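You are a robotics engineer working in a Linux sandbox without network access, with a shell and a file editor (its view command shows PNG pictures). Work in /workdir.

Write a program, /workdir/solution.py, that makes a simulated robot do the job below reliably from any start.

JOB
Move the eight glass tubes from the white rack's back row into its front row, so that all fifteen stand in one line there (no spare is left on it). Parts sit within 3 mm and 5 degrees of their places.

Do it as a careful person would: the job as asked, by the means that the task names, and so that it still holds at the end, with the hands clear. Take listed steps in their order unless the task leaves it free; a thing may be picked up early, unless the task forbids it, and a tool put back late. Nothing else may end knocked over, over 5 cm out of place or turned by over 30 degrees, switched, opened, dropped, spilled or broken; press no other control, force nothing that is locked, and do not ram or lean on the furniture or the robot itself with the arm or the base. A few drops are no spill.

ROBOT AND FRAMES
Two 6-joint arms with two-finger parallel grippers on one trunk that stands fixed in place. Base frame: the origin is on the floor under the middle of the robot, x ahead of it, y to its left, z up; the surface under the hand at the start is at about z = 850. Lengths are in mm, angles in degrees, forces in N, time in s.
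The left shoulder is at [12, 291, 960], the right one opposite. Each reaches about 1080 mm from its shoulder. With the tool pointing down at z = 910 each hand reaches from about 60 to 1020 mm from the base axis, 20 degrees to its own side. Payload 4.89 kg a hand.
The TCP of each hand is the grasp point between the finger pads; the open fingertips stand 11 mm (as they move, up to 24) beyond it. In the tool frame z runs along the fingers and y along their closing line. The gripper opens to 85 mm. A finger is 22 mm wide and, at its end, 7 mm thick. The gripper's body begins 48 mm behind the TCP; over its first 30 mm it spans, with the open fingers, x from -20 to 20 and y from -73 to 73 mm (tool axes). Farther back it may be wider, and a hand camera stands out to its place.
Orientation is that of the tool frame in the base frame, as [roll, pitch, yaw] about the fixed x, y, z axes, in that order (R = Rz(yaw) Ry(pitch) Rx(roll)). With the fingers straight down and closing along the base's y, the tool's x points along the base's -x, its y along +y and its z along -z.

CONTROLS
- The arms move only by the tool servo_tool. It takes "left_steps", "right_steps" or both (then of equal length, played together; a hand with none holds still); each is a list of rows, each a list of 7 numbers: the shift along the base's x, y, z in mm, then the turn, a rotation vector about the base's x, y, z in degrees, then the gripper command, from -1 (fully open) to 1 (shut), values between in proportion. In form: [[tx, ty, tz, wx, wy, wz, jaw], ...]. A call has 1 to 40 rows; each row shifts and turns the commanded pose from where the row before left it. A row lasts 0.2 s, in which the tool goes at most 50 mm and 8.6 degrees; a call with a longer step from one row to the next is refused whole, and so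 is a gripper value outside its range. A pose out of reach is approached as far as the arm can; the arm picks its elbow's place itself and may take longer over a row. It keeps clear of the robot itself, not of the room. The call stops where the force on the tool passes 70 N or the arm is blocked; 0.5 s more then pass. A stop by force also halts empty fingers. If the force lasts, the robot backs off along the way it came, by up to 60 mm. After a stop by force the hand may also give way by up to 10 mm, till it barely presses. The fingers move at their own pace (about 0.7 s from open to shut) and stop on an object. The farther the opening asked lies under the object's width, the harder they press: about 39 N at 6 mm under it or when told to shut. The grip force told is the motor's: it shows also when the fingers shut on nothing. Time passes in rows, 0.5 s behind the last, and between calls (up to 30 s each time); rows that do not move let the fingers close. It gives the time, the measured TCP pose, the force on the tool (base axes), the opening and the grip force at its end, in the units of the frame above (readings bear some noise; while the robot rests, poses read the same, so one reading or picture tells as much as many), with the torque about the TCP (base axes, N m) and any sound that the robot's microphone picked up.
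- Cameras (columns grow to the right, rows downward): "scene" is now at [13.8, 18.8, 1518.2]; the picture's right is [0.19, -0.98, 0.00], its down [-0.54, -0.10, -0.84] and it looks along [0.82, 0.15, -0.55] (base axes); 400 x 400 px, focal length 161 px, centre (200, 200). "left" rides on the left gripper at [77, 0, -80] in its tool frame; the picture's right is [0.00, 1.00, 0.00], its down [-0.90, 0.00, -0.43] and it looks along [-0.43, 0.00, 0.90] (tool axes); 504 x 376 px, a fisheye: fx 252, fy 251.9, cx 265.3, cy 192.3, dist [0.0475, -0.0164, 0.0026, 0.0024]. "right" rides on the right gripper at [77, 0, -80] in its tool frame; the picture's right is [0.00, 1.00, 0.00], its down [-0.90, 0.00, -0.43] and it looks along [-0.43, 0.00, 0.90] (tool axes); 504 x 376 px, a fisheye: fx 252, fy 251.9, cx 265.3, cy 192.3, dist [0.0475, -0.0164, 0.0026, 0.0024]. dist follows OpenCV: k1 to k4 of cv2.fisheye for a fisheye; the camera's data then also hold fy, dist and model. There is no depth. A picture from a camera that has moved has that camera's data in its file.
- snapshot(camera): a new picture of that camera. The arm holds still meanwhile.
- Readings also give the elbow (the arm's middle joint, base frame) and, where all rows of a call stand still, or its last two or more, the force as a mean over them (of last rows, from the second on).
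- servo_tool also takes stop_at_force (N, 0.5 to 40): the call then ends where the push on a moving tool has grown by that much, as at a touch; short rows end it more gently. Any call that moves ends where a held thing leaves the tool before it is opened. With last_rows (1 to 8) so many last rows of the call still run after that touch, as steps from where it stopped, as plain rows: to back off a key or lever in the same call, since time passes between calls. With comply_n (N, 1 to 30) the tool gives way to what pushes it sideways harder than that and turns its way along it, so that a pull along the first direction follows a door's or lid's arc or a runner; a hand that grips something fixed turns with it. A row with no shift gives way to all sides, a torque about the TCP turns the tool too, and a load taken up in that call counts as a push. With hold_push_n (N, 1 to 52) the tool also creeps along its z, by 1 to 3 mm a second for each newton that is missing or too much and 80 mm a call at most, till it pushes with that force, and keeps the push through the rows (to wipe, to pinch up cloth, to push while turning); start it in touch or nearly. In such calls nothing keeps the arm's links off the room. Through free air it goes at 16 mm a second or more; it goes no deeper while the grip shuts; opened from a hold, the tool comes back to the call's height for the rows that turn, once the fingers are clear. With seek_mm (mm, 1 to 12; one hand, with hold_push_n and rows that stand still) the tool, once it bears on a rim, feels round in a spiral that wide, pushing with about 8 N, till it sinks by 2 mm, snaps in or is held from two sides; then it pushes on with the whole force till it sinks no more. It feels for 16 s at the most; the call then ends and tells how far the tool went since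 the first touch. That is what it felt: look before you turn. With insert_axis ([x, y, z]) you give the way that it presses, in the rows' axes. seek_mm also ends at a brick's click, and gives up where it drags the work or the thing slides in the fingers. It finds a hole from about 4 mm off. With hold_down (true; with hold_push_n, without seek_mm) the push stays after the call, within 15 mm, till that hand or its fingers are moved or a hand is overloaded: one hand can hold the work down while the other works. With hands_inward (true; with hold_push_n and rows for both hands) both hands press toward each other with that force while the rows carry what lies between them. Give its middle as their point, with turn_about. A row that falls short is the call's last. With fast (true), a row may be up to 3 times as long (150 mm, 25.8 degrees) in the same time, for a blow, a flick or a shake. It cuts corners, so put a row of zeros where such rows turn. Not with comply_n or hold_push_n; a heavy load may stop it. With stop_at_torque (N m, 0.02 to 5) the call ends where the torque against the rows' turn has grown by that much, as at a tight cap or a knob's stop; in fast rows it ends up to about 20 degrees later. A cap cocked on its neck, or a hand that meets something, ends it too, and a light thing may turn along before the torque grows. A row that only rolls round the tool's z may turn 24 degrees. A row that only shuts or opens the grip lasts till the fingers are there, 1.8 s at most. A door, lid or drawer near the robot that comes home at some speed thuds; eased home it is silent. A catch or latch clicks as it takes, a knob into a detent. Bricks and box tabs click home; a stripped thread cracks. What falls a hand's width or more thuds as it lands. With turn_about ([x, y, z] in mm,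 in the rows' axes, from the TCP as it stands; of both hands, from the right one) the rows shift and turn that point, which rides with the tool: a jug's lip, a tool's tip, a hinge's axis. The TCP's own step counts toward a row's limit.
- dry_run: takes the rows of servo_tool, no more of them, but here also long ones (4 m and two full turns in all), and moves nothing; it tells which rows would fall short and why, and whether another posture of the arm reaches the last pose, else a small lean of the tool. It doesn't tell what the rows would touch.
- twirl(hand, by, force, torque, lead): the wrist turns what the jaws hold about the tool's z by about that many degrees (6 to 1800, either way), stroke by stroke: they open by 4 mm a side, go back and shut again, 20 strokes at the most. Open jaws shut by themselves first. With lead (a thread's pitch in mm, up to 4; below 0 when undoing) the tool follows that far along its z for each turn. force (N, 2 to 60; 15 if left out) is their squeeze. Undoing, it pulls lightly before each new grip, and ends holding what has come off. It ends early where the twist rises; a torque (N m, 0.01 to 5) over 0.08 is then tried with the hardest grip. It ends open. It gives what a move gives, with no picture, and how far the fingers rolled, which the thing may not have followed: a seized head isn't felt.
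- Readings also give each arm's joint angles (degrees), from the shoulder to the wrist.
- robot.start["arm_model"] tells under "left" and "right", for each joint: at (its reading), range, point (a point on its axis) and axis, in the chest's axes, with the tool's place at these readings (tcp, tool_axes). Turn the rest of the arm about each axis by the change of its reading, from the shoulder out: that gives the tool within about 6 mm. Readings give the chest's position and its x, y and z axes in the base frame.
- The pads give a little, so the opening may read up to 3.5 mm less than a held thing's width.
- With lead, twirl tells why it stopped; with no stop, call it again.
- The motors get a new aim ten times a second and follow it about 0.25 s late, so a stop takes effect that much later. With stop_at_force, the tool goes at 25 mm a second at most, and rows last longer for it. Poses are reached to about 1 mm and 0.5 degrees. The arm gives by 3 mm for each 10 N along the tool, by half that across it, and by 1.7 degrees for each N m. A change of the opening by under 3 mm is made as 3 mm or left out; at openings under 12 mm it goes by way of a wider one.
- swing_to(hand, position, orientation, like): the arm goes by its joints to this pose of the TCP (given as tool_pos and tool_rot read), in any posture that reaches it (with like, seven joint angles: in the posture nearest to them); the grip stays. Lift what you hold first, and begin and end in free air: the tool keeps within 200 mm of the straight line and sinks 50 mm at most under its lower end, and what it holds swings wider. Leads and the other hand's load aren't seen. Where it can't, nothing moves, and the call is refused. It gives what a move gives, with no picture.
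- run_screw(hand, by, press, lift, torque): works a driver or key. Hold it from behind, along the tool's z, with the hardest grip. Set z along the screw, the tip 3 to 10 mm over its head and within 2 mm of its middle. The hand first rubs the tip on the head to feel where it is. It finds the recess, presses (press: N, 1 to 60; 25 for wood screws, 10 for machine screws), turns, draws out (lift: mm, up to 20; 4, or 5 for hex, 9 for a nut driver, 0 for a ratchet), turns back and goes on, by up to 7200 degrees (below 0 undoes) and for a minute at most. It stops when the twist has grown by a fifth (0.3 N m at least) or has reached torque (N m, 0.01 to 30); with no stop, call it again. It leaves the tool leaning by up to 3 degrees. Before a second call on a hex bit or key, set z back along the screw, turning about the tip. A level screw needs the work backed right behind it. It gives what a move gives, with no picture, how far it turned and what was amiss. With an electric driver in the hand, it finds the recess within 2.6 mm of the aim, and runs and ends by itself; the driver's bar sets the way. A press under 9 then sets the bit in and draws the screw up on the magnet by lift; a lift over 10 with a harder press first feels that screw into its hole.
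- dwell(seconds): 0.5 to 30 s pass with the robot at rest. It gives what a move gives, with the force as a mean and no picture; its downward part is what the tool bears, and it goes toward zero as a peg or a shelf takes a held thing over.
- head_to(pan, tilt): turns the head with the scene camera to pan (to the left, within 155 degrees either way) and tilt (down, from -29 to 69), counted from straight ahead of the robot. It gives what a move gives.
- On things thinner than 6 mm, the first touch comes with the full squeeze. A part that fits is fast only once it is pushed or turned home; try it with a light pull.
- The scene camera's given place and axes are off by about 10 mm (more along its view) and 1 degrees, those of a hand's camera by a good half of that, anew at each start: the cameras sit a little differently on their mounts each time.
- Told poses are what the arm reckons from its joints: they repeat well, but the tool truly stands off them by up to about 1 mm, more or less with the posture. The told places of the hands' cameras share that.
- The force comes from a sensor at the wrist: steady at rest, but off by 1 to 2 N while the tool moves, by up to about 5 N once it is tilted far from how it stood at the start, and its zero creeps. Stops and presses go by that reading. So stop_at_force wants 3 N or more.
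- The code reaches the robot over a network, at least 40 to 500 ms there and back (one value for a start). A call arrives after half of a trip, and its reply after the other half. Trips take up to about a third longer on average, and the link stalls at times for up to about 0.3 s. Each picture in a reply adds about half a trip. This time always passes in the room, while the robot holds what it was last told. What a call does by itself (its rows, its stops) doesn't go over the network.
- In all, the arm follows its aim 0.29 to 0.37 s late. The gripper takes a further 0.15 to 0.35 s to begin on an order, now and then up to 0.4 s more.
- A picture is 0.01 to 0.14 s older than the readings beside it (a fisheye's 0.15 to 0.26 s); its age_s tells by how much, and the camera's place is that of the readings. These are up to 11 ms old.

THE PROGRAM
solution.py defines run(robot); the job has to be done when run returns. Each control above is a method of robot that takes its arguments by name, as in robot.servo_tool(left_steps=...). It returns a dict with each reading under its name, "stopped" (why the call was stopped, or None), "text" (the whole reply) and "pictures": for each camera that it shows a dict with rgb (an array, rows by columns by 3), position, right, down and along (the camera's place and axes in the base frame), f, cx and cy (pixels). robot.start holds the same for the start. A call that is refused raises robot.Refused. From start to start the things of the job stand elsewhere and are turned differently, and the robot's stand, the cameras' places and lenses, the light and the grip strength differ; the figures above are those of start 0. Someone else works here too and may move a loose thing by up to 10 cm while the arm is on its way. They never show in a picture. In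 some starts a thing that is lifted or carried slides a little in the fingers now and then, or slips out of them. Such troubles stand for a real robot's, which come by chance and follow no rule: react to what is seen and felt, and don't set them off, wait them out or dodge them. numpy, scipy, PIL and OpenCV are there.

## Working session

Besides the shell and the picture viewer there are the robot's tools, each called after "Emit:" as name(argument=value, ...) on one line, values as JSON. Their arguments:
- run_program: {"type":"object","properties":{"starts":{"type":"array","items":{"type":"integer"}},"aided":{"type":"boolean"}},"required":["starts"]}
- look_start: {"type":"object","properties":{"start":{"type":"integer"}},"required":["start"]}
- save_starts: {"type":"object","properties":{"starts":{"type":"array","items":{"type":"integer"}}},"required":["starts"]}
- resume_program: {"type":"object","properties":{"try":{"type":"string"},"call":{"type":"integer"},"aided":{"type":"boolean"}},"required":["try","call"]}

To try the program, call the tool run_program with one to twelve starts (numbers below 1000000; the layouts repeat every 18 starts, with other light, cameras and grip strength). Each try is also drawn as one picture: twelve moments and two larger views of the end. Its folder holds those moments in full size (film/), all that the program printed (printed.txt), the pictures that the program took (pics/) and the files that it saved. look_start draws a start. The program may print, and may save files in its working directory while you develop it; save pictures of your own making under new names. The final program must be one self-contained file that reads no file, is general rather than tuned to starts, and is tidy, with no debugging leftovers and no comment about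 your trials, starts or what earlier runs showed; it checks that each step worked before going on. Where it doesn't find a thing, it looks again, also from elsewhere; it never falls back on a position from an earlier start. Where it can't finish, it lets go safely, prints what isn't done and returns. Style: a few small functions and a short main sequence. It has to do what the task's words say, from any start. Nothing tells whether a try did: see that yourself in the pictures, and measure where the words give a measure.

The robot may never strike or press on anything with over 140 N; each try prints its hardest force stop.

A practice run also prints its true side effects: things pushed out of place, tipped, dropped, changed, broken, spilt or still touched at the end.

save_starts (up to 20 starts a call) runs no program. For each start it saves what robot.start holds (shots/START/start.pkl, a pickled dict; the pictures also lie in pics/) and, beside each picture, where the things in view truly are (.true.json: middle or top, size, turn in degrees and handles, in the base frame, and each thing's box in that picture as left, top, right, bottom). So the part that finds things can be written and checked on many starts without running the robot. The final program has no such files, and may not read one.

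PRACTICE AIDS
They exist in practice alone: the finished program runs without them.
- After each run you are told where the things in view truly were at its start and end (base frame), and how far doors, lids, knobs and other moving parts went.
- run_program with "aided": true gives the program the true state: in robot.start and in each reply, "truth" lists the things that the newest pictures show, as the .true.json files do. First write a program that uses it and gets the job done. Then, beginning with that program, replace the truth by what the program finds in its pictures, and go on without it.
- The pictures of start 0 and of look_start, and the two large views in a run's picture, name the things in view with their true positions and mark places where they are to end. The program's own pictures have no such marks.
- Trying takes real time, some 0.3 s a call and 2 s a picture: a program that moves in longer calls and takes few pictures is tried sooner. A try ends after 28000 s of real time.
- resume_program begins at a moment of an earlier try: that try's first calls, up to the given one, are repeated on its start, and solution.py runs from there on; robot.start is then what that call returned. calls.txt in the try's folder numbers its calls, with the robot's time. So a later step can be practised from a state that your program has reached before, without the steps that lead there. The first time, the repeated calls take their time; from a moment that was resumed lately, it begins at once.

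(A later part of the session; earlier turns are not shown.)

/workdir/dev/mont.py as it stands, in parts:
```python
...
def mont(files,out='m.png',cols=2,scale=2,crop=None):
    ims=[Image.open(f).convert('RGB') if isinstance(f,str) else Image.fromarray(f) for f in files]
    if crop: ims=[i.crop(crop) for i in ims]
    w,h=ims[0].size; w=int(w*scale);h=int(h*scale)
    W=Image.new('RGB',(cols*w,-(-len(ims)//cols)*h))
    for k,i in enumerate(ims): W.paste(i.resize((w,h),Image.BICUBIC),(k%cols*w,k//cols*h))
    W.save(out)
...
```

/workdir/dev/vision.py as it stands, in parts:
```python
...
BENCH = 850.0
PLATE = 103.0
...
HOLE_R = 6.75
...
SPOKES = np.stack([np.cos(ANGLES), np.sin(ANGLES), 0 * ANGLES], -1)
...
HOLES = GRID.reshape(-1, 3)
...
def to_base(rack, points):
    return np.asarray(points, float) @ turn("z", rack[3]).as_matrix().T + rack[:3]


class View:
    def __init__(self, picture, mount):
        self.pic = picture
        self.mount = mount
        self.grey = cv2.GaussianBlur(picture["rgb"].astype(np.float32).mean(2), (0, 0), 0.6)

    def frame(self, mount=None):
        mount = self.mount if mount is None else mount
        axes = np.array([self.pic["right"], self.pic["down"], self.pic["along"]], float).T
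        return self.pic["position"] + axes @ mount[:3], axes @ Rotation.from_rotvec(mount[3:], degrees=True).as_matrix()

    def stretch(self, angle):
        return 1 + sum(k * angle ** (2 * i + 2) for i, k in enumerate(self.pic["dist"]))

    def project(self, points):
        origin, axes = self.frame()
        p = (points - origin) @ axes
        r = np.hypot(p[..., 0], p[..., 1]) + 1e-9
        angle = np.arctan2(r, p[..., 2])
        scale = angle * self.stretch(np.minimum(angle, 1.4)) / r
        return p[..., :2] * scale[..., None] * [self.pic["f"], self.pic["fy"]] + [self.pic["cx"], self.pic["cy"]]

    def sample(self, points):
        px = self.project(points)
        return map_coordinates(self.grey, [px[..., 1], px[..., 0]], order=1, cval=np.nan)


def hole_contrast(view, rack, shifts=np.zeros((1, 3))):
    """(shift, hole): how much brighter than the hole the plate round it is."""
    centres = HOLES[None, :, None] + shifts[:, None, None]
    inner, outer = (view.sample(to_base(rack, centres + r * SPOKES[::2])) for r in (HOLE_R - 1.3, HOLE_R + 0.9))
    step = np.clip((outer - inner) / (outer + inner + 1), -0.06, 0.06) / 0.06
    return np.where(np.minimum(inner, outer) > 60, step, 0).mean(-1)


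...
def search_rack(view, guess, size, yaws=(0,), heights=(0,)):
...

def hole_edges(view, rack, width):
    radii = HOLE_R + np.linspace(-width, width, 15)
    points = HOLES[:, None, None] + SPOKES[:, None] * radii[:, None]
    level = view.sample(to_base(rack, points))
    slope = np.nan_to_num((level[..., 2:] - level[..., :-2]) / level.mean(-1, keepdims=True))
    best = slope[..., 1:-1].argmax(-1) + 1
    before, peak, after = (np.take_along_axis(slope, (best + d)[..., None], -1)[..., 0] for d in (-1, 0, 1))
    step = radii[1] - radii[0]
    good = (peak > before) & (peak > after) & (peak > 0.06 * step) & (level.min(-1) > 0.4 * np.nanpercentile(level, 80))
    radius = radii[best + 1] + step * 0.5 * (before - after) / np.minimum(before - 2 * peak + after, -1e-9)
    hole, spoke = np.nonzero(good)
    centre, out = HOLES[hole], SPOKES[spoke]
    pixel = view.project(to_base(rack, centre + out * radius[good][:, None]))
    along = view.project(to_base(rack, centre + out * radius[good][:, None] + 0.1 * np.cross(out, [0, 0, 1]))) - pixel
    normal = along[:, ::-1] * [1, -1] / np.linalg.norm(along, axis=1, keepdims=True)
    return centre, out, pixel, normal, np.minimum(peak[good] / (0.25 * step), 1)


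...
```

View /workdir/m.png

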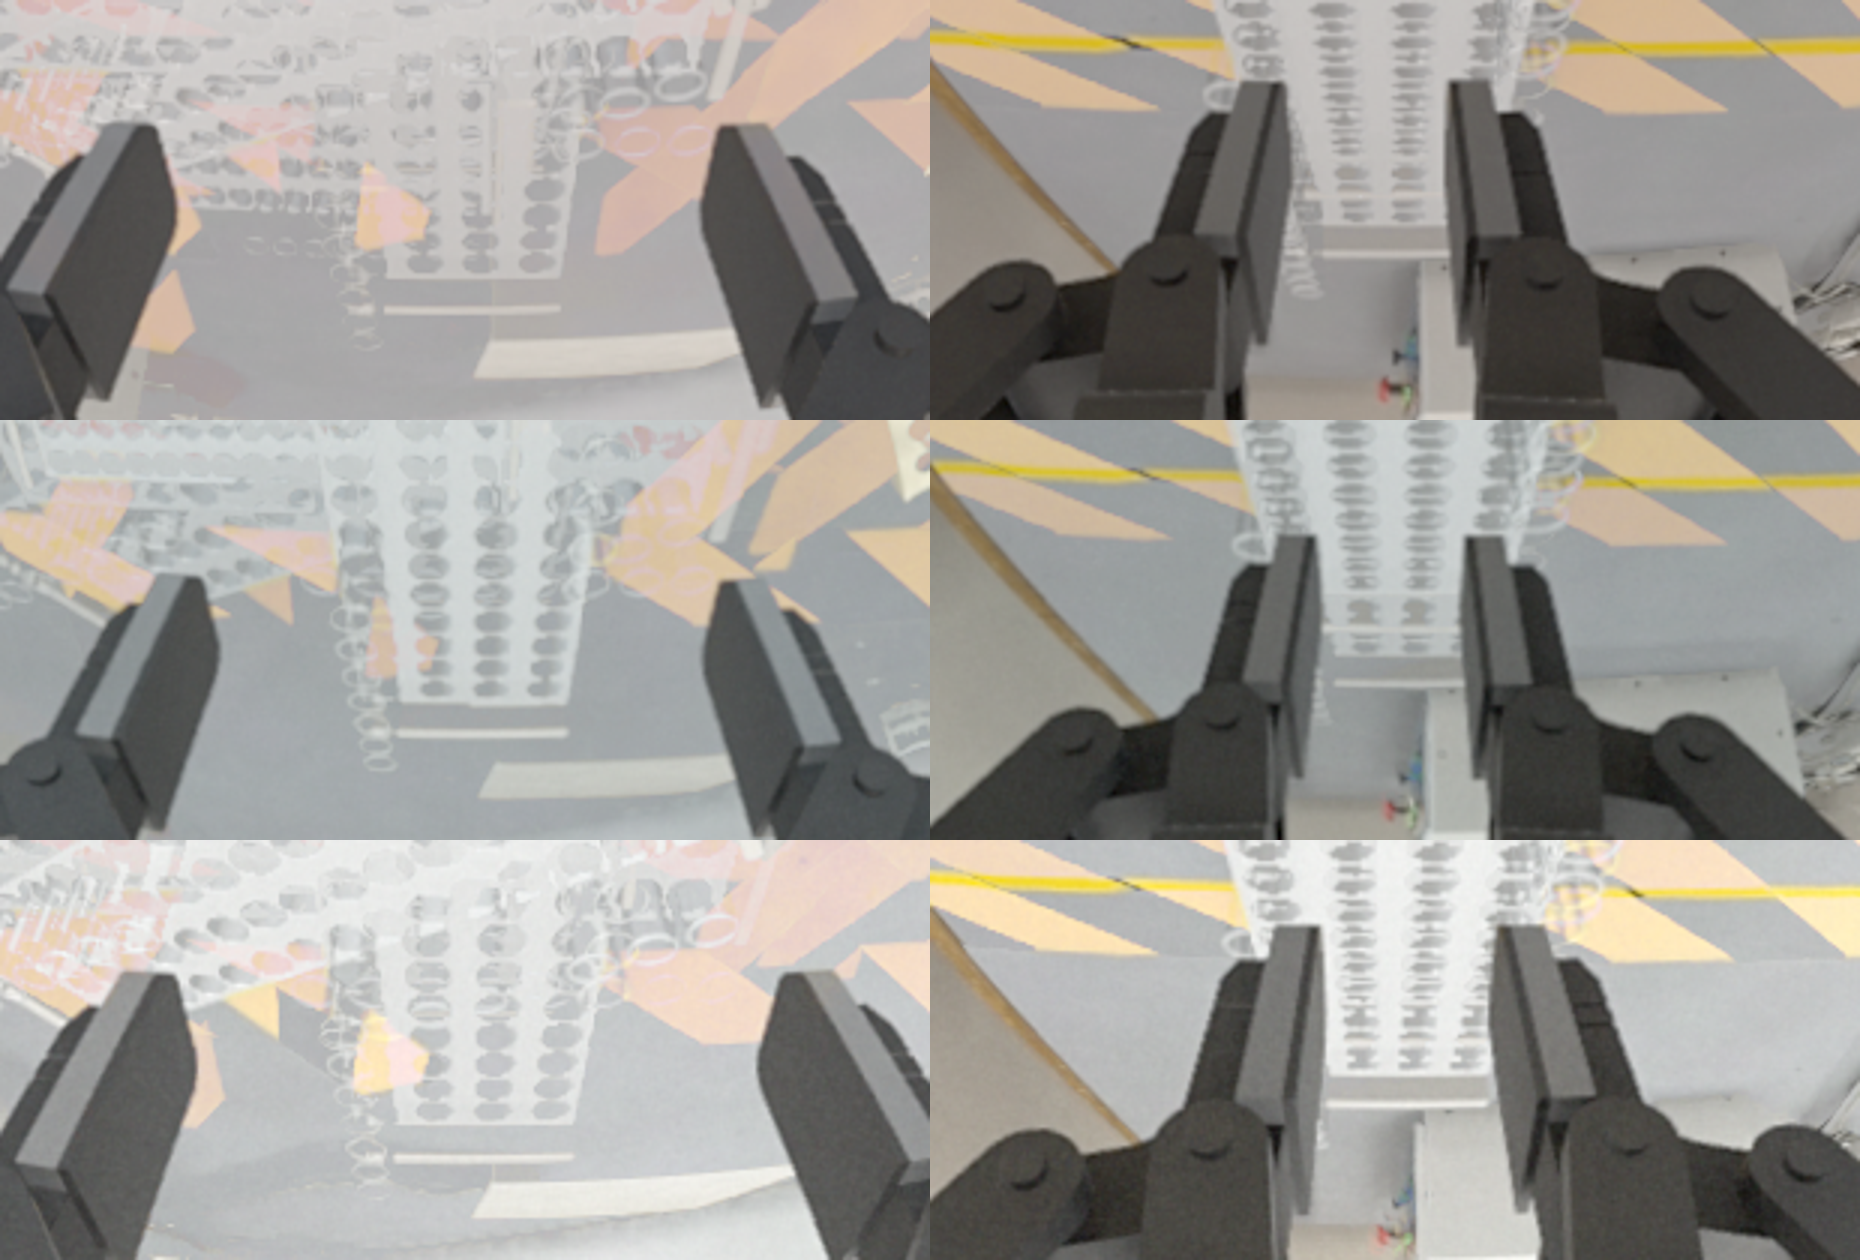

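```bash
cd /workdir; cat > dev/t2.py <<'E'
import sys,pickle,glob,time; sys.path.insert(0,'dev')
from vision import *; from mont import mont
np.set_printoptions(precision=2,suppress=True,linewidth=200)
def rel(st,p,s='left'):
    R=Rotation.from_euler('xyz',st[s+'_tool_rot'],degrees=True).as_matrix()
    A=(np.array([p['right'],p['down'],p['along']])@R).T
    N=np.array([[0,1,0],[-.903,0,-.4297],[-.4297,0,.903]]).T
    return (p['position']-np.array(st[s+'_tool_pos']))@R, Rotation.from_matrix(A@N.T).as_rotvec(degrees=True), p['age_s']
for f in sorted(glob.glob('runs/006_*/log.pkl'))[:3]:
    log=pickle.load(open(f,'rb')); print(f)
    for l in log[:7]: print(*rel(l['state'],l['pictures']['left']))
for s in range(6):
    d=pickle.load(open(f'shots/{s}/start.pkl','rb')); print(*rel(d,d['pictures']['left']),*rel(d,d['pictures']['right'],'right'),d['pictures']['left']['f'],d['pictures']['left']['cx'])
E
python3 dev/t2.py
```

```text
runs/006_start11/log.pkl
[ 76.34  -0.3  -79.57] [-0.05 -0.12 -0.06] 0.232
[ 76.55  -0.4  -79.49] [-0.08 -0.14 -0.11] 0.248
[ 76.79   0.03 -79.29] [-0.08 -0.06 -0.04] 0.227
[ 76.54   0.65 -79.14] [-0.05  0.03 -0.06] 0.237
[ 76.76   0.82 -79.65] [-0.01  0.06  0.01] 0.231
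[ 76.99   0.74 -79.31] [-0.07  0.01 -0.02] 0.239
[ 77.16   0.64 -79.28] [-0.07 -0.01 -0.03] 0.233
runs/006_start12/log.pkl
[ 77.4   0.6 -79.4] [ 0.03 -0.01 -0.01] 0.207
[ 77.43   0.72 -79.64] [ 0.08 -0.01 -0.02] 0.184
[ 77.75   0.28 -79.67] [ 0.06  0.01 -0.09] 0.193
[ 77.62  -1.   -79.52] [-0.01 -0.12 -0.1 ] 0.188
[ 77.2   -0.27 -79.8 ] [ 0.04 -0.07 -0.02] 0.187
[ 77.7  -0.4 -79.7] [ 0.03 -0.08 -0.07] 0.185
[ 76.92  -0.12 -79.23] [ 0.1  -0.08 -0.02] 0.197
runs/006_start14/log.pkl
[ 77.6    0.06 -79.2 ] [ 0.03  0.06 -0.13] 0.232
[ 77.65  -0.16 -79.66] [ 0.03  0.01 -0.11] 0.223
[ 77.67  -0.44 -79.62] [ 0.03 -0.04 -0.06] 0.244
[ 77.07  -0.43 -79.49] [ 0.03 -0.13 -0.08] 0.225
[ 77.04  -0.99 -79.45] [ 0.01 -0.11 -0.11] 0.236
[ 76.98  -0.96 -79.28] [ 0.03 -0.06 -0.11] 0.222
[ 77.19  -0.68 -79.05] [ 0.03 -0.07 -0.09] 0.221
[ 77.5  -0.3 -79.7] [ 0.04 -0.01  0.07] 0.189 [ 77.64  -0.3  -79.76] [-0.01 -0.07  0.05] 0.21 252.0 265.3
[ 77.4  -0.8 -79.2] [ 0.03 -0.03  0.05] 0.185 [ 77.94  -0.23 -79.46] [ 0.05 -0.06  0.05] 0.226 252.0 265.3
[ 76.6   -0.09 -79.3 ] [-0.1  -0.01  0.03] 0.187 [ 75.94  -0.21 -79.97] [-0.01  0.04  0.03] 0.194 252.0 265.3
[ 77.6   0.1 -79.3] [-0.01 -0.08  0.04] 0.224 [ 77.7   0.5 -79.8] [-0.01 -0.03  0.04] 0.201 252.0 265.3
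[ 76.1   -0.21 -79.4 ] [ 0.09 -0.11  0.07] 0.203 [ 75.66  -1.1  -79.83] [ 0.06 -0.07 -0.01] 0.208 252.0 265.3
[ 77.34   0.27 -79.47] [ 0.04 -0.12  0.11] 0.168 [ 77.84   0.43 -79.77] [ 0.04 -0.12  0.09] 0.216 252.0 265.3
```

```bash
cd /workdir; python3 - <<'E'
s=open('dev/vision.py').read()
a=s.index('class View'); b=s.index('def hole_contrast')
s=s[:a]+'''class Camera:
    def __init__(self, picture, position, rotation):
        self.lens = picture
        axes = np.array([picture["right"], picture["down"], picture["along"]], float).T
        self.place = rotation.inv().apply(picture["position"] - position)
        self.axes = rotation.inv() * Rotation.from_matrix(axes)
        self.error = np.zeros(6)

    def project(self, points):
        p = (points - self.place - self.error[:3]) @ (self.axes * Rotation.from_rotvec(self.error[3:], degrees=True)).as_matrix()
        r = np.hypot(p[..., 0], p[..., 1]) + 1e-9
        angle = np.arctan2(r, p[..., 2])
        stretch = np.polyval([*self.lens["dist"][::-1], 1], np.minimum(angle, 1.4) ** 2)
        focal, centre = [self.lens["f"], self.lens["fy"]], [self.lens["cx"], self.lens["cy"]]
        return p[..., :2] * (angle * stretch / r)[..., None] * focal + centre


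class View:
    def __init__(self, camera, rgb, position, rotation):
        self.camera, self.position, self.axes = camera, position, rotation.as_matrix()
        self.grey = cv2.GaussianBlur(rgb.astype(np.float32).mean(2), (0, 0), 0.6)

    def project(self, points):
        return self.camera.project((points - self.position) @ self.axes)

    def sample(self, points):
        px = self.project(points)
        return map_coordinates(self.grey, [px[..., 1], px[..., 0]], order=1, cval=np.nan)


'''+s[b:]
a=s.index('def hole_edges')
s=s[:a]+'''def find_edges(view, frame, points, outward, along, width, least):
    """Dark-to-bright steps within width of the model points: (points, pixels, pixel normals, weights)."""
    offsets = np.linspace(-width, width, int(width * 8) + 1)
    step = offsets[1] - offsets[0]
    level = view.sample(to_base(frame, points[:, None] + outward[:, None] * offsets[:, None]))
    slope = np.nan_to_num((level[:, 2:] - level[:, :-2]) / (2 * step * level.max(1, keepdims=True) + 1e-6))
    best = slope[:, 1:-1].argmax(1) + 1
    before, peak, after = (slope[np.arange(len(best)), best + d] for d in (-1, 0, 1))
    good = (peak > before) & (peak > after) & (peak > 0.03) & (level.min(1) > least * np.nanpercentile(level, 80))
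    offset = offsets[best + 1] + step * 0.5 * (before - after) / np.minimum(before - 2 * peak + after, -1e-9)
    edge = points + outward * offset[:, None]
    pixel = view.project(to_base(frame, edge))
    tangent = view.project(to_base(frame, edge + 0.1 * along)) - pixel
    normal = tangent[:, ::-1] * [1, -1] / np.linalg.norm(tangent, axis=1, keepdims=True)
    return points[good], pixel[good], normal[good], np.minimum(peak[good] / 0.12, 1), outward[good]


def hole_edges(view, rack, width=1.6):
    outward = np.tile(SPOKES, (len(HOLES), 1))
    points = np.repeat(HOLES, len(SPOKES), 0) + HOLE_R * outward
    return find_edges(view, rack, points, outward, np.cross(outward, [0, 0, 1]), width, 0.4)


FX, FZ, FY = 11.0, 11.0, 42.55
def finger_edges(view, width):
    lines = []
    for side in (-1, 1):
        lines += [([-FX, side * FY, z], [0, -side, 0], [0, 0, 1]) for z in np.linspace(-18, 6, 12)]
        lines += [([x, side * FY, FZ], [0, -side, 0], [1, 0, 0]) for x in np.linspace(-7, 7, 8)]
        lines += [([FX, side * y, FZ], [0, 0, 1], [0, 1, 0]) for y in np.linspace(FY+2, FY+5, 8)]
    return find_edges(view, np.zeros(4), *np.array(lines, float).transpose(1, 0, 2), width, 0)


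def fit_rack(sights, rack, free, fingers=None):
    camera = sights[0][0].camera
    state = np.r_[rack, camera.error, 0.0]
    prior = np.r_[rack[:2], BENCH + PLATE, rack[3], np.zeros(7)]
    spread = np.r_[100, 100, ZS, 100, 6, 6, 6, 0.6, 0.6, 0.6, 0.1]
    free = list(free)

    def offsets(view, frame, edges, grow):
        points, pixel, normal, weight, outward = edges
        error = weight * ((view.project(to_base(frame, points + grow * outward)) - pixel) * normal).sum(1)
        return error / (1 + (error / 0.4) ** 2) ** 0.25

    def misfit(values):
        state[free] = values
        camera.error[:] = state[4:10]
        parts = [offsets(view, state[:4], edges, state[10]) * 0.3 for view, edges in sights]
        if fingers:
            parts.append(offsets(fingers[0], np.zeros(4), fingers[1], 0)*FW)
        return np.concatenate(parts + [((state - prior) / spread)[free]])

    result = least_squares(misfit, state[free], x_scale="jac", ftol=1e-5)
    misfit(result.x)
    return state[:4].copy()
ZS=1.0; FW=1.0
'''
open('dev/vision.py','w').write(s)
E
cat > dev/t1.py <<'E'
import sys,pickle,glob,time; sys.path.insert(0,'dev')
import vision
from vision import *
np.set_printoptions(precision=2,suppress=True,linewidth=200)
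def pose(st,s='left'): return np.array(st[s+'_tool_pos'],float),Rotation.from_euler('xyz',st[s+'_tool_rot'],degrees=True)
for f in sorted(glob.glob('runs/006_*/log.pkl')):
    log=pickle.load(open(f,'rb'))
    T=np.array([t['centre'] for t in log[1]['truth'] if 'glass' in t['name'] and t['centre'][2]>930])
    true=np.array([T[0,0]-32.5,round((T[0,1]-6)/50)*50-100,953,0]); 
    cam=Camera(log[0]['pictures']['left'],*pose(log[0]['state']))
    V=[View(cam,l['pictures']['left']['rgb'],*pose(l['state'])) for l in log if 'left' in l['pictures']]
    F=View(cam,np.max([l['pictures']['left']['rgb'] for l in log[:5]],0),np.zeros(3),Rotation.identity())
    s,r=search_rack(V[0],true,30,(0,),(-8,0,8))
    S=[]
    for k,v in enumerate(V[1:]):
        s1,r1=search_rack(v,r,40 if k==0 else 7,(-2,0,2) if k==0 else (0,),np.arange(-16,17,4) if k==0 else (-3,0,3))
        if k==0: r=r1
        S.append((v,hole_edges(v,r1,2.2)))
        r=fit_rack(S,r,range(11)); S=[(u,hole_edges(u,r)) for u,_ in S]; r=fit_rack(S,r,range(11))
    print(f,r-true,cam.error)
    e=finger_edges(F,5); d=((F.project(e[0]+0.1*e[4])-F.project(e[0]))*e[2]).sum(1)*10; o=((e[1]-F.project(e[0]))*e[2]).sum(1)/d
    if len(o)==56: print('    finger offs',[round(np.median(x),2) for x in np.split(o,[12,20,28,40,48])])
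    for w in (5,2):
        r=fit_rack(S,r,range(11),(F,finger_edges(F,w))); S=[(u,hole_edges(u,r)) for u,_ in S]
    print('       with fingers    ',r-true,cam.error)
    e=finger_edges(F,5); d=((F.project(e[0]+0.1*e[4])-F.project(e[0]))*e[2]).sum(1)*10; o=((e[1]-F.project(e[0]))*e[2]).sum(1)/d
    if len(o)==56: print('    finger offs',[round(np.median(x),2) for x in np.split(o,[12,20,28,40,48])])
    print('   single',*[(fit_rack([(v,hole_edges(v,r,2))],r,[0,1,3])-true)[[0,1,3]] for v in V[1:]])
E
python3 dev/t1.py | sed 's/np.float64//g'
```

```text
runs/006_start11/log.pkl [-0.93 -0.31  0.3   0.33] [-0.55  5.04  0.89 -0.27  0.11  0.08]
       with fingers     [-1.04 -0.44 -0.52  0.31] [-0.42  4.9   1.96 -0.28  0.11  0.12]
    finger offs [(-0.11), (-0.27), (-3.68), (-0.16), (-0.14), (-3.46)]
   single [-1.12 -0.4   0.3 ] [-0.71 -0.58  0.32] [-1.11 -0.23  0.3 ] [-1.07 -0.51  0.33] [-1.08 -0.51  0.31] [-1.02 -0.52  0.3 ]
runs/006_start12/log.pkl [-1.69 -1.21 -0.05  0.06] [ 9.58  1.76 -3.97 -0.47 -0.44 -0.04]
    finger offs [(-0.18), (-0.26), (-3.26), (-0.34), (-0.62), (-4.09)]
       with fingers     [-1.83 -1.33 -0.8   0.  ] [ 9.77  1.6  -2.95 -0.5  -0.43  0.05]
    finger offs [(-0.5), (0.02), (-1.93), (-0.07), (0.0), (-3.03)]
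   single [-1.73 -1.34  0.  ] [-1.78 -1.28 -0.03] [-1.68 -1.18 -0.1 ] [-1.97 -1.32  0.07] [-1.92 -1.45 -0.  ] [-1.85 -1.42 -0.01]
runs/006_start14/log.pkl [-1.65 -0.91 -0.06  0.23] [-5.62 -3.44  8.69 -0.49  0.67 -0.09]
    finger offs [(-0.33), (-0.61), (-4.07), (-0.19), (-0.49), (-4.06)]
       with fingers     [-1.68 -1.05 -0.48  0.19] [-5.84 -3.15  9.33 -0.44  0.57 -0.09]
    finger offs [(-0.18), (-0.22), (-3.58), (-0.2), (-0.17), (-3.52)]
   single [-1.62 -1.01  0.16] [-1.5  -0.97  0.27] [-1.78 -0.98  0.2 ] [-2.17 -0.64  0.16] [-1.57 -1.01  0.12] [-1.57 -1.33  0.21]
runs/006_start17/log.pkl [-0.27  0.09 -0.39  0.2 ] [ 1.62  2.34 -5.6  -0.53 -0.14 -0.04]
    finger offs [(-0.38), (-0.67), (-3.78), (-0.15), (-0.57), (-4.59)]
       with fingers     [-0.33 -0.03 -1.15  0.16] [ 1.68  2.48 -4.46 -0.55 -0.21 -0.03]
    finger offs [(-0.38), (-0.15), (-2.55), (-0.2), (-0.11), (-3.37)]
   single [-0.29 -0.1   0.21] [-0.17  0.24  0.25] [-0.24  0.08  0.08] [-0.4   0.06  0.11] [-0.66  0.06  0.1 ] [-0.36 -0.28  0.13]
runs/006_start2/log.pkl [0.11 0.86 0.01 0.44] [11.76  2.1  -5.16  0.07 -0.02  0.08]
    finger offs [(0.12), (-0.18), (-3.7), (-0.97), (-1.01), (-2.93)]
       with fingers     [-0.07  0.78 -1.56  0.44] [12.6   1.67 -3.12 -0.07  0.04  0.13]
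    finger offs [(-0.51), (0.44), (-0.89), (-0.91), (0.05), (-0.38)]
   single [-0.13  0.73  0.34] [0.19 0.68 0.49] [-0.15  1.12  0.47] [0.01 0.71 0.49] [-0.02  0.64  0.47] [-0.07  0.74  0.45]
runs/006_start9/log.pkl [-0.01 -0.15 -0.78  0.04] [-2.7   0.74 -1.91 -0.65 -0.43  0.5 ]
    finger offs [(0.01), (0.33), (-2.15), (-0.77), (-0.35), (-2.66)]
       with fingers     [-0.09 -0.19 -1.49  0.04] [-2.31  0.55 -1.02 -0.71 -0.4   0.53]
    finger offs [(-0.29), (0.63), (-0.85), (-0.74), (0.09), (-1.4)]
   single [-0.04 -0.21  0.03] [-0.04 -0.18  0.14] [-0.09 -0.11  0.06] [0.09 0.03 0.08] [-0.13 -0.3   0.03] [-0.18 -0.27 -0.04]
```

```bash
cd /workdir; cat > dev/t3.py <<'E'
import sys,pickle,glob,time; sys.path.insert(0,'dev')
import vision
from vision import *; from mont import mont
np.set_printoptions(precision=2,suppress=True,linewidth=200)
def pose(st,s='left'): return np.array(st[s+'_tool_pos'],float),Rotation.from_euler('xyz',st[s+'_tool_rot'],degrees=True)
D=[]
for f in sorted(glob.glob('runs/006_*/log.pkl')):
    log=pickle.load(open(f,'rb'))
    T=np.array([t['centre'] for t in log[1]['truth'] if 'glass' in t['name'] and t['centre'][2]>930])
    true=np.array([T[0,0]-32.5,round((T[0,1]-6)/50)*50-100,953,0]); 
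    cam=Camera(log[0]['pictures']['left'],*pose(log[0]['state']))
    V=[View(cam,l['pictures']['left']['rgb'],*pose(l['state'])) for l in log if 'left' in l['pictures']]
    s,r=search_rack(V[0],true,30,(0,),(-8,0,8))
    S=[]
    for k,v in enumerate(V[1:]):
        s1,r1=search_rack(v,r,40 if k==0 else 7,(-2,0,2) if k==0 else (0,),np.arange(-16,17,4) if k==0 else (-3,0,3))
        if k==0: r=r1
        S.append((v,hole_edges(v,r1,2.2)))
        r=fit_rack(S,r,range(11)); S=[(u,hole_edges(u,r)) for u,_ in S]; r=fit_rack(S,r,range(11))
    D.append((V,r,log))
pickle.dump(D,open('dev/D.pkl','wb'))
def rect(v,r,z,res=0.33):
    x,y=np.meshgrid(np.arange(50,-50,-res),np.arange(125,-125,-res),indexing='ij')
    return np.uint8(np.nan_to_num(v.sample(to_base(r,np.stack([x,y,0*x+z],-1)))))
mont([rect(v,D[k][1],34.5) for k in (2,5) for v in D[k][0][1:6]],cols=2,scale=1)
E
python3 dev/t3.py
```

```text
(no output)
```

View /workdir/m.png

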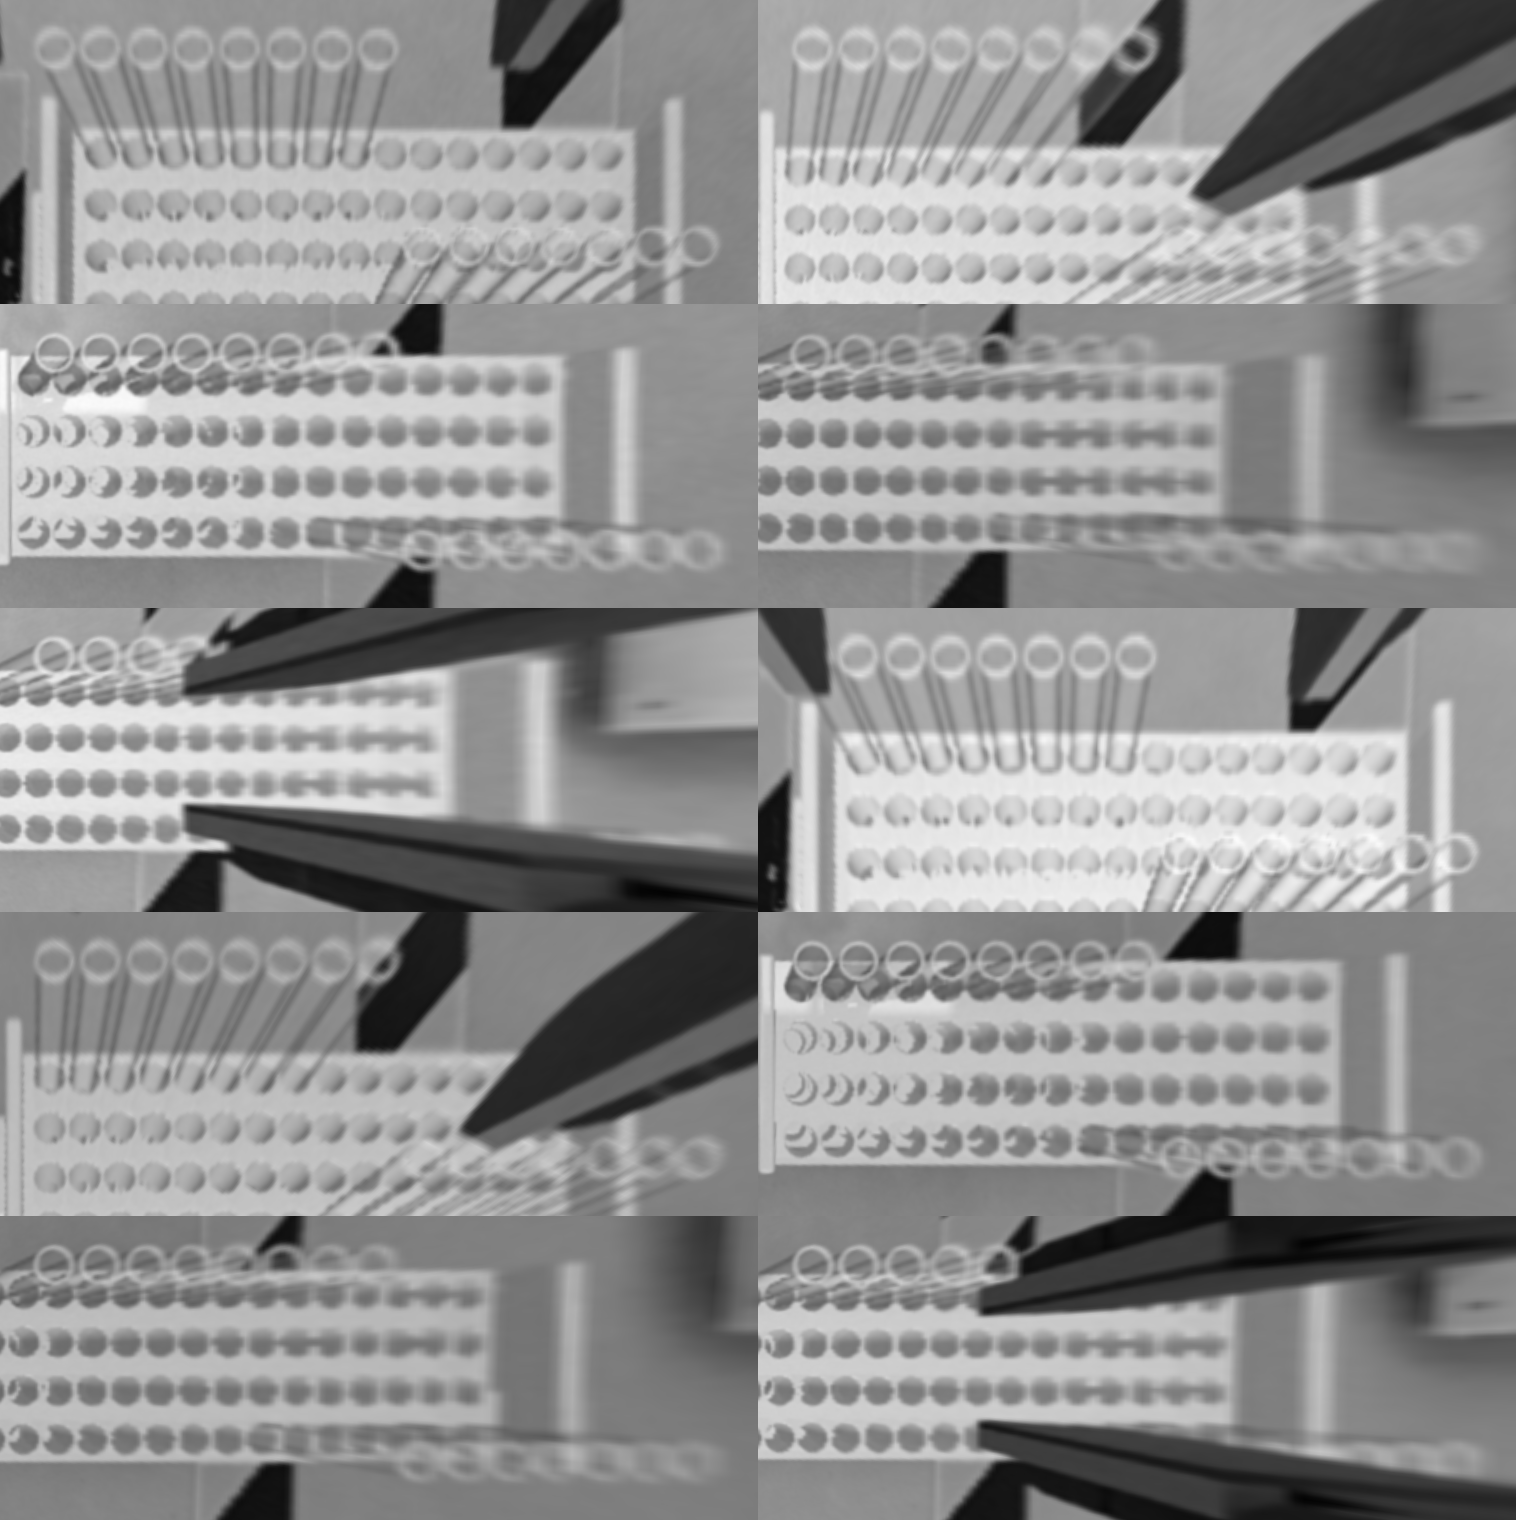

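```bash
cd /workdir && ls && ls dev runs && cat dev/vision.py
```

```text
dev
layouts.py
m.png
m2.png
pics
q0.npy
runs
shots
solution.py
start0
dev:
D.pkl
ba0.py
base.py
cam.py
mont.py
t1.py
t2.py
t3.py
vision.py

runs:
002_start1
003_start0
004_start6
005_start1
005_start10
005_start2
005_start3
005_start4
005_start5
005_start7
005_start9
006_start11
006_start12
006_start14
006_start17
006_start2
006_start9
import cv2
import numpy as np
from scipy.ndimage import map_coordinates
from scipy.optimize import least_squares
from scipy.spatial.transform import Rotation

BENCH = 850.0
PLATE = 103.0
ROWS, COLS = 4, 15
ROW_PITCH, COL_PITCH = 21.66, 15.2
HOLE_R = 6.75
TUBE_R, TUBE_LEN, TUBE_OUT = 6.0, 100.0, 34.5

ANGLES = np.arange(24) * np.pi / 12
SPOKES = np.stack([np.cos(ANGLES), np.sin(ANGLES), 0 * ANGLES], -1)
GRID = np.array([[[(r - 1.5) * ROW_PITCH, (7 - c) * COL_PITCH, 0.0] for c in range(COLS)] for r in range(ROWS)])
HOLES = GRID.reshape(-1, 3)


def turn(axis, degrees):
    return Rotation.from_euler(axis, degrees, degrees=True)


def to_base(rack, points):
    return np.asarray(points, float) @ turn("z", rack[3]).as_matrix().T + rack[:3]


class Camera:
    def __init__(self, picture, position, rotation):
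        self.lens = picture
        axes = np.array([picture["right"], picture["down"], picture["along"]], float).T
        self.place = rotation.inv().apply(picture["position"] - position)
        self.axes = rotation.inv() * Rotation.from_matrix(axes)
        self.error = np.zeros(6)

    def project(self, points):
        p = (points - self.place - self.error[:3]) @ (self.axes * Rotation.from_rotvec(self.error[3:], degrees=True)).as_matrix()
        r = np.hypot(p[..., 0], p[..., 1]) + 1e-9
        angle = np.arctan2(r, p[..., 2])
        stretch = np.polyval([*self.lens["dist"][::-1], 1], np.minimum(angle, 1.4) ** 2)
        focal, centre = [self.lens["f"], self.lens["fy"]], [self.lens["cx"], self.lens["cy"]]
        return p[..., :2] * (angle * stretch / r)[..., None] * focal + centre


class View:
    def __init__(self, camera, rgb, position, rotation):
        self.camera, self.position, self.axes = camera, position, rotation.as_matrix()
        self.grey = cv2.GaussianBlur(rgb.astype(np.float32).mean(2), (0, 0), 0.6)

    def project(self, points):
        return self.camera.project((points - self.position) @ self.axes)

    def sample(self, points):
        px = self.project(points)
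        return map_coordinates(self.grey, [px[..., 1], px[..., 0]], order=1, cval=np.nan)


def hole_contrast(view, rack, shifts=np.zeros((1, 3))):
    """(shift, hole): how much brighter than the hole the plate round it is."""
    centres = HOLES[None, :, None] + shifts[:, None, None]
    inner, outer = (view.sample(to_base(rack, centres + r * SPOKES[::2])) for r in (HOLE_R - 1.3, HOLE_R + 0.9))
    step = np.clip((outer - inner) / (outer + inner + 1), -0.06, 0.06) / 0.06
    return np.where(np.minimum(inner, outer) > 60, step, 0).mean(-1)


def plate_template():
    x, y = np.meshgrid(np.arange(-48, 49), np.arange(-122, 123), indexing="ij")
    gap = np.min([np.hypot(x - h[0], y - h[1]) for h in HOLES], 0)
    plate = np.clip(gap - HOLE_R + 0.5, 0, 1) * (abs(x) <= 41)
    return band(plate.astype(np.float32))


def band(image):
    return cv2.GaussianBlur(image, (0, 0), 1.0) - cv2.GaussianBlur(image, (0, 0), 4.0)


TEMPLATE = plate_template()


def search_rack(view, guess, size, yaws=(0,), heights=(0,)):
    x, y = np.meshgrid(np.arange(-size - 48, size + 49), np.arange(-size - 122, size + 123), indexing="ij")
    plane, found = np.stack([x, y, 0 * x], -1), []
    for height in heights:
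        for yaw in yaws:
            frame = guess + [0, 0, height, yaw]
            detail = np.clip(band(np.log(np.nan_to_num(view.sample(to_base(frame, plane))) + 10)), -0.08, 0.08)
            score = cv2.matchTemplate(detail, TEMPLATE, cv2.TM_CCORR) / (TEMPLATE ** 2).sum()
            i, j = np.unravel_index(score.argmax(), score.shape)
            found.append((score[i, j], np.r_[to_base(frame, [i - size, j - size, 0]), frame[3]]))
    return max(found, key=lambda f: f[0])


def find_edges(view, frame, points, outward, along, width, least):
    """Dark-to-bright steps within width of the model points: (points, pixels, pixel normals, weights)."""
    offsets = np.linspace(-width, width, int(width * 8) + 1)
    step = offsets[1] - offsets[0]
    level = view.sample(to_base(frame, points[:, None] + outward[:, None] * offsets[:, None]))
    slope = np.nan_to_num((level[:, 2:] - level[:, :-2]) / (2 * step * level.max(1, keepdims=True) + 1e-6))
    best = slope[:, 1:-1].argmax(1) + 1
    before, peak, after = (slope[np.arange(len(best)), best + d] for d in (-1, 0, 1))
    good = (peak > before) & (peak > after) & (peak > 0.03) & (level.min(1) > least * np.nanpercentile(level, 80))
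    offset = offsets[best + 1] + step * 0.5 * (before - after) / np.minimum(before - 2 * peak + after, -1e-9)
    edge = points + outward * offset[:, None]
    pixel = view.project(to_base(frame, edge))
    tangent = view.project(to_base(frame, edge + 0.1 * along)) - pixel
    normal = tangent[:, ::-1] * [1, -1] / np.linalg.norm(tangent, axis=1, keepdims=True)
    return points[good], pixel[good], normal[good], np.minimum(peak[good] / 0.12, 1), outward[good]


def hole_edges(view, rack, width=1.6):
    outward = np.tile(SPOKES, (len(HOLES), 1))
    points = np.repeat(HOLES, len(SPOKES), 0) + HOLE_R * outward
    return find_edges(view, rack, points, outward, np.cross(outward, [0, 0, 1]), width, 0.4)


FX, FZ, FY = 11.0, 11.0, 42.55
def finger_edges(view, width):
    lines = []
    for side in (-1, 1):
        lines += [([-FX, side * FY, z], [0, -side, 0], [0, 0, 1]) for z in np.linspace(-18, 6, 12)]
        lines += [([x, side * FY, FZ], [0, -side, 0], [1, 0, 0]) for x in np.linspace(-7, 7, 8)]
        lines += [([FX, side * y, FZ], [0, 0, 1], [0, 1, 0]) for y in np.linspace(FY+2, FY+5, 8)]
    return find_edges(view, np.zeros(4), *np.array(lines, float).transpose(1, 0, 2), width, 0)


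def fit_rack(sights, rack, free, fingers=None):
    camera = sights[0][0].camera
    state = np.r_[rack, camera.error, 0.0]
    prior = np.r_[rack[:2], BENCH + PLATE, rack[3], np.zeros(7)]
    spread = np.r_[100, 100, ZS, 100, 6, 6, 6, 0.6, 0.6, 0.6, 0.1]
    free = list(free)

    def offsets(view, frame, edges, grow):
        points, pixel, normal, weight, outward = edges
        error = weight * ((view.project(to_base(frame, points + grow * outward)) - pixel) * normal).sum(1)
        return error / (1 + (error / 0.4) ** 2) ** 0.25

    def misfit(values):
        state[free] = values
        camera.error[:] = state[4:10]
        parts = [offsets(view, state[:4], edges, state[10]) * 0.3 for view, edges in sights]
        if fingers:
            parts.append(offsets(fingers[0], np.zeros(4), fingers[1], 0)*FW)
        return np.concatenate(parts + [((state - prior) / spread)[free]])

    result = least_squares(misfit, state[free], x_scale="jac", ftol=1e-5)
    misfit(result.x)
    return state[:4].copy()
ZS=1.0; FW=1.0
```

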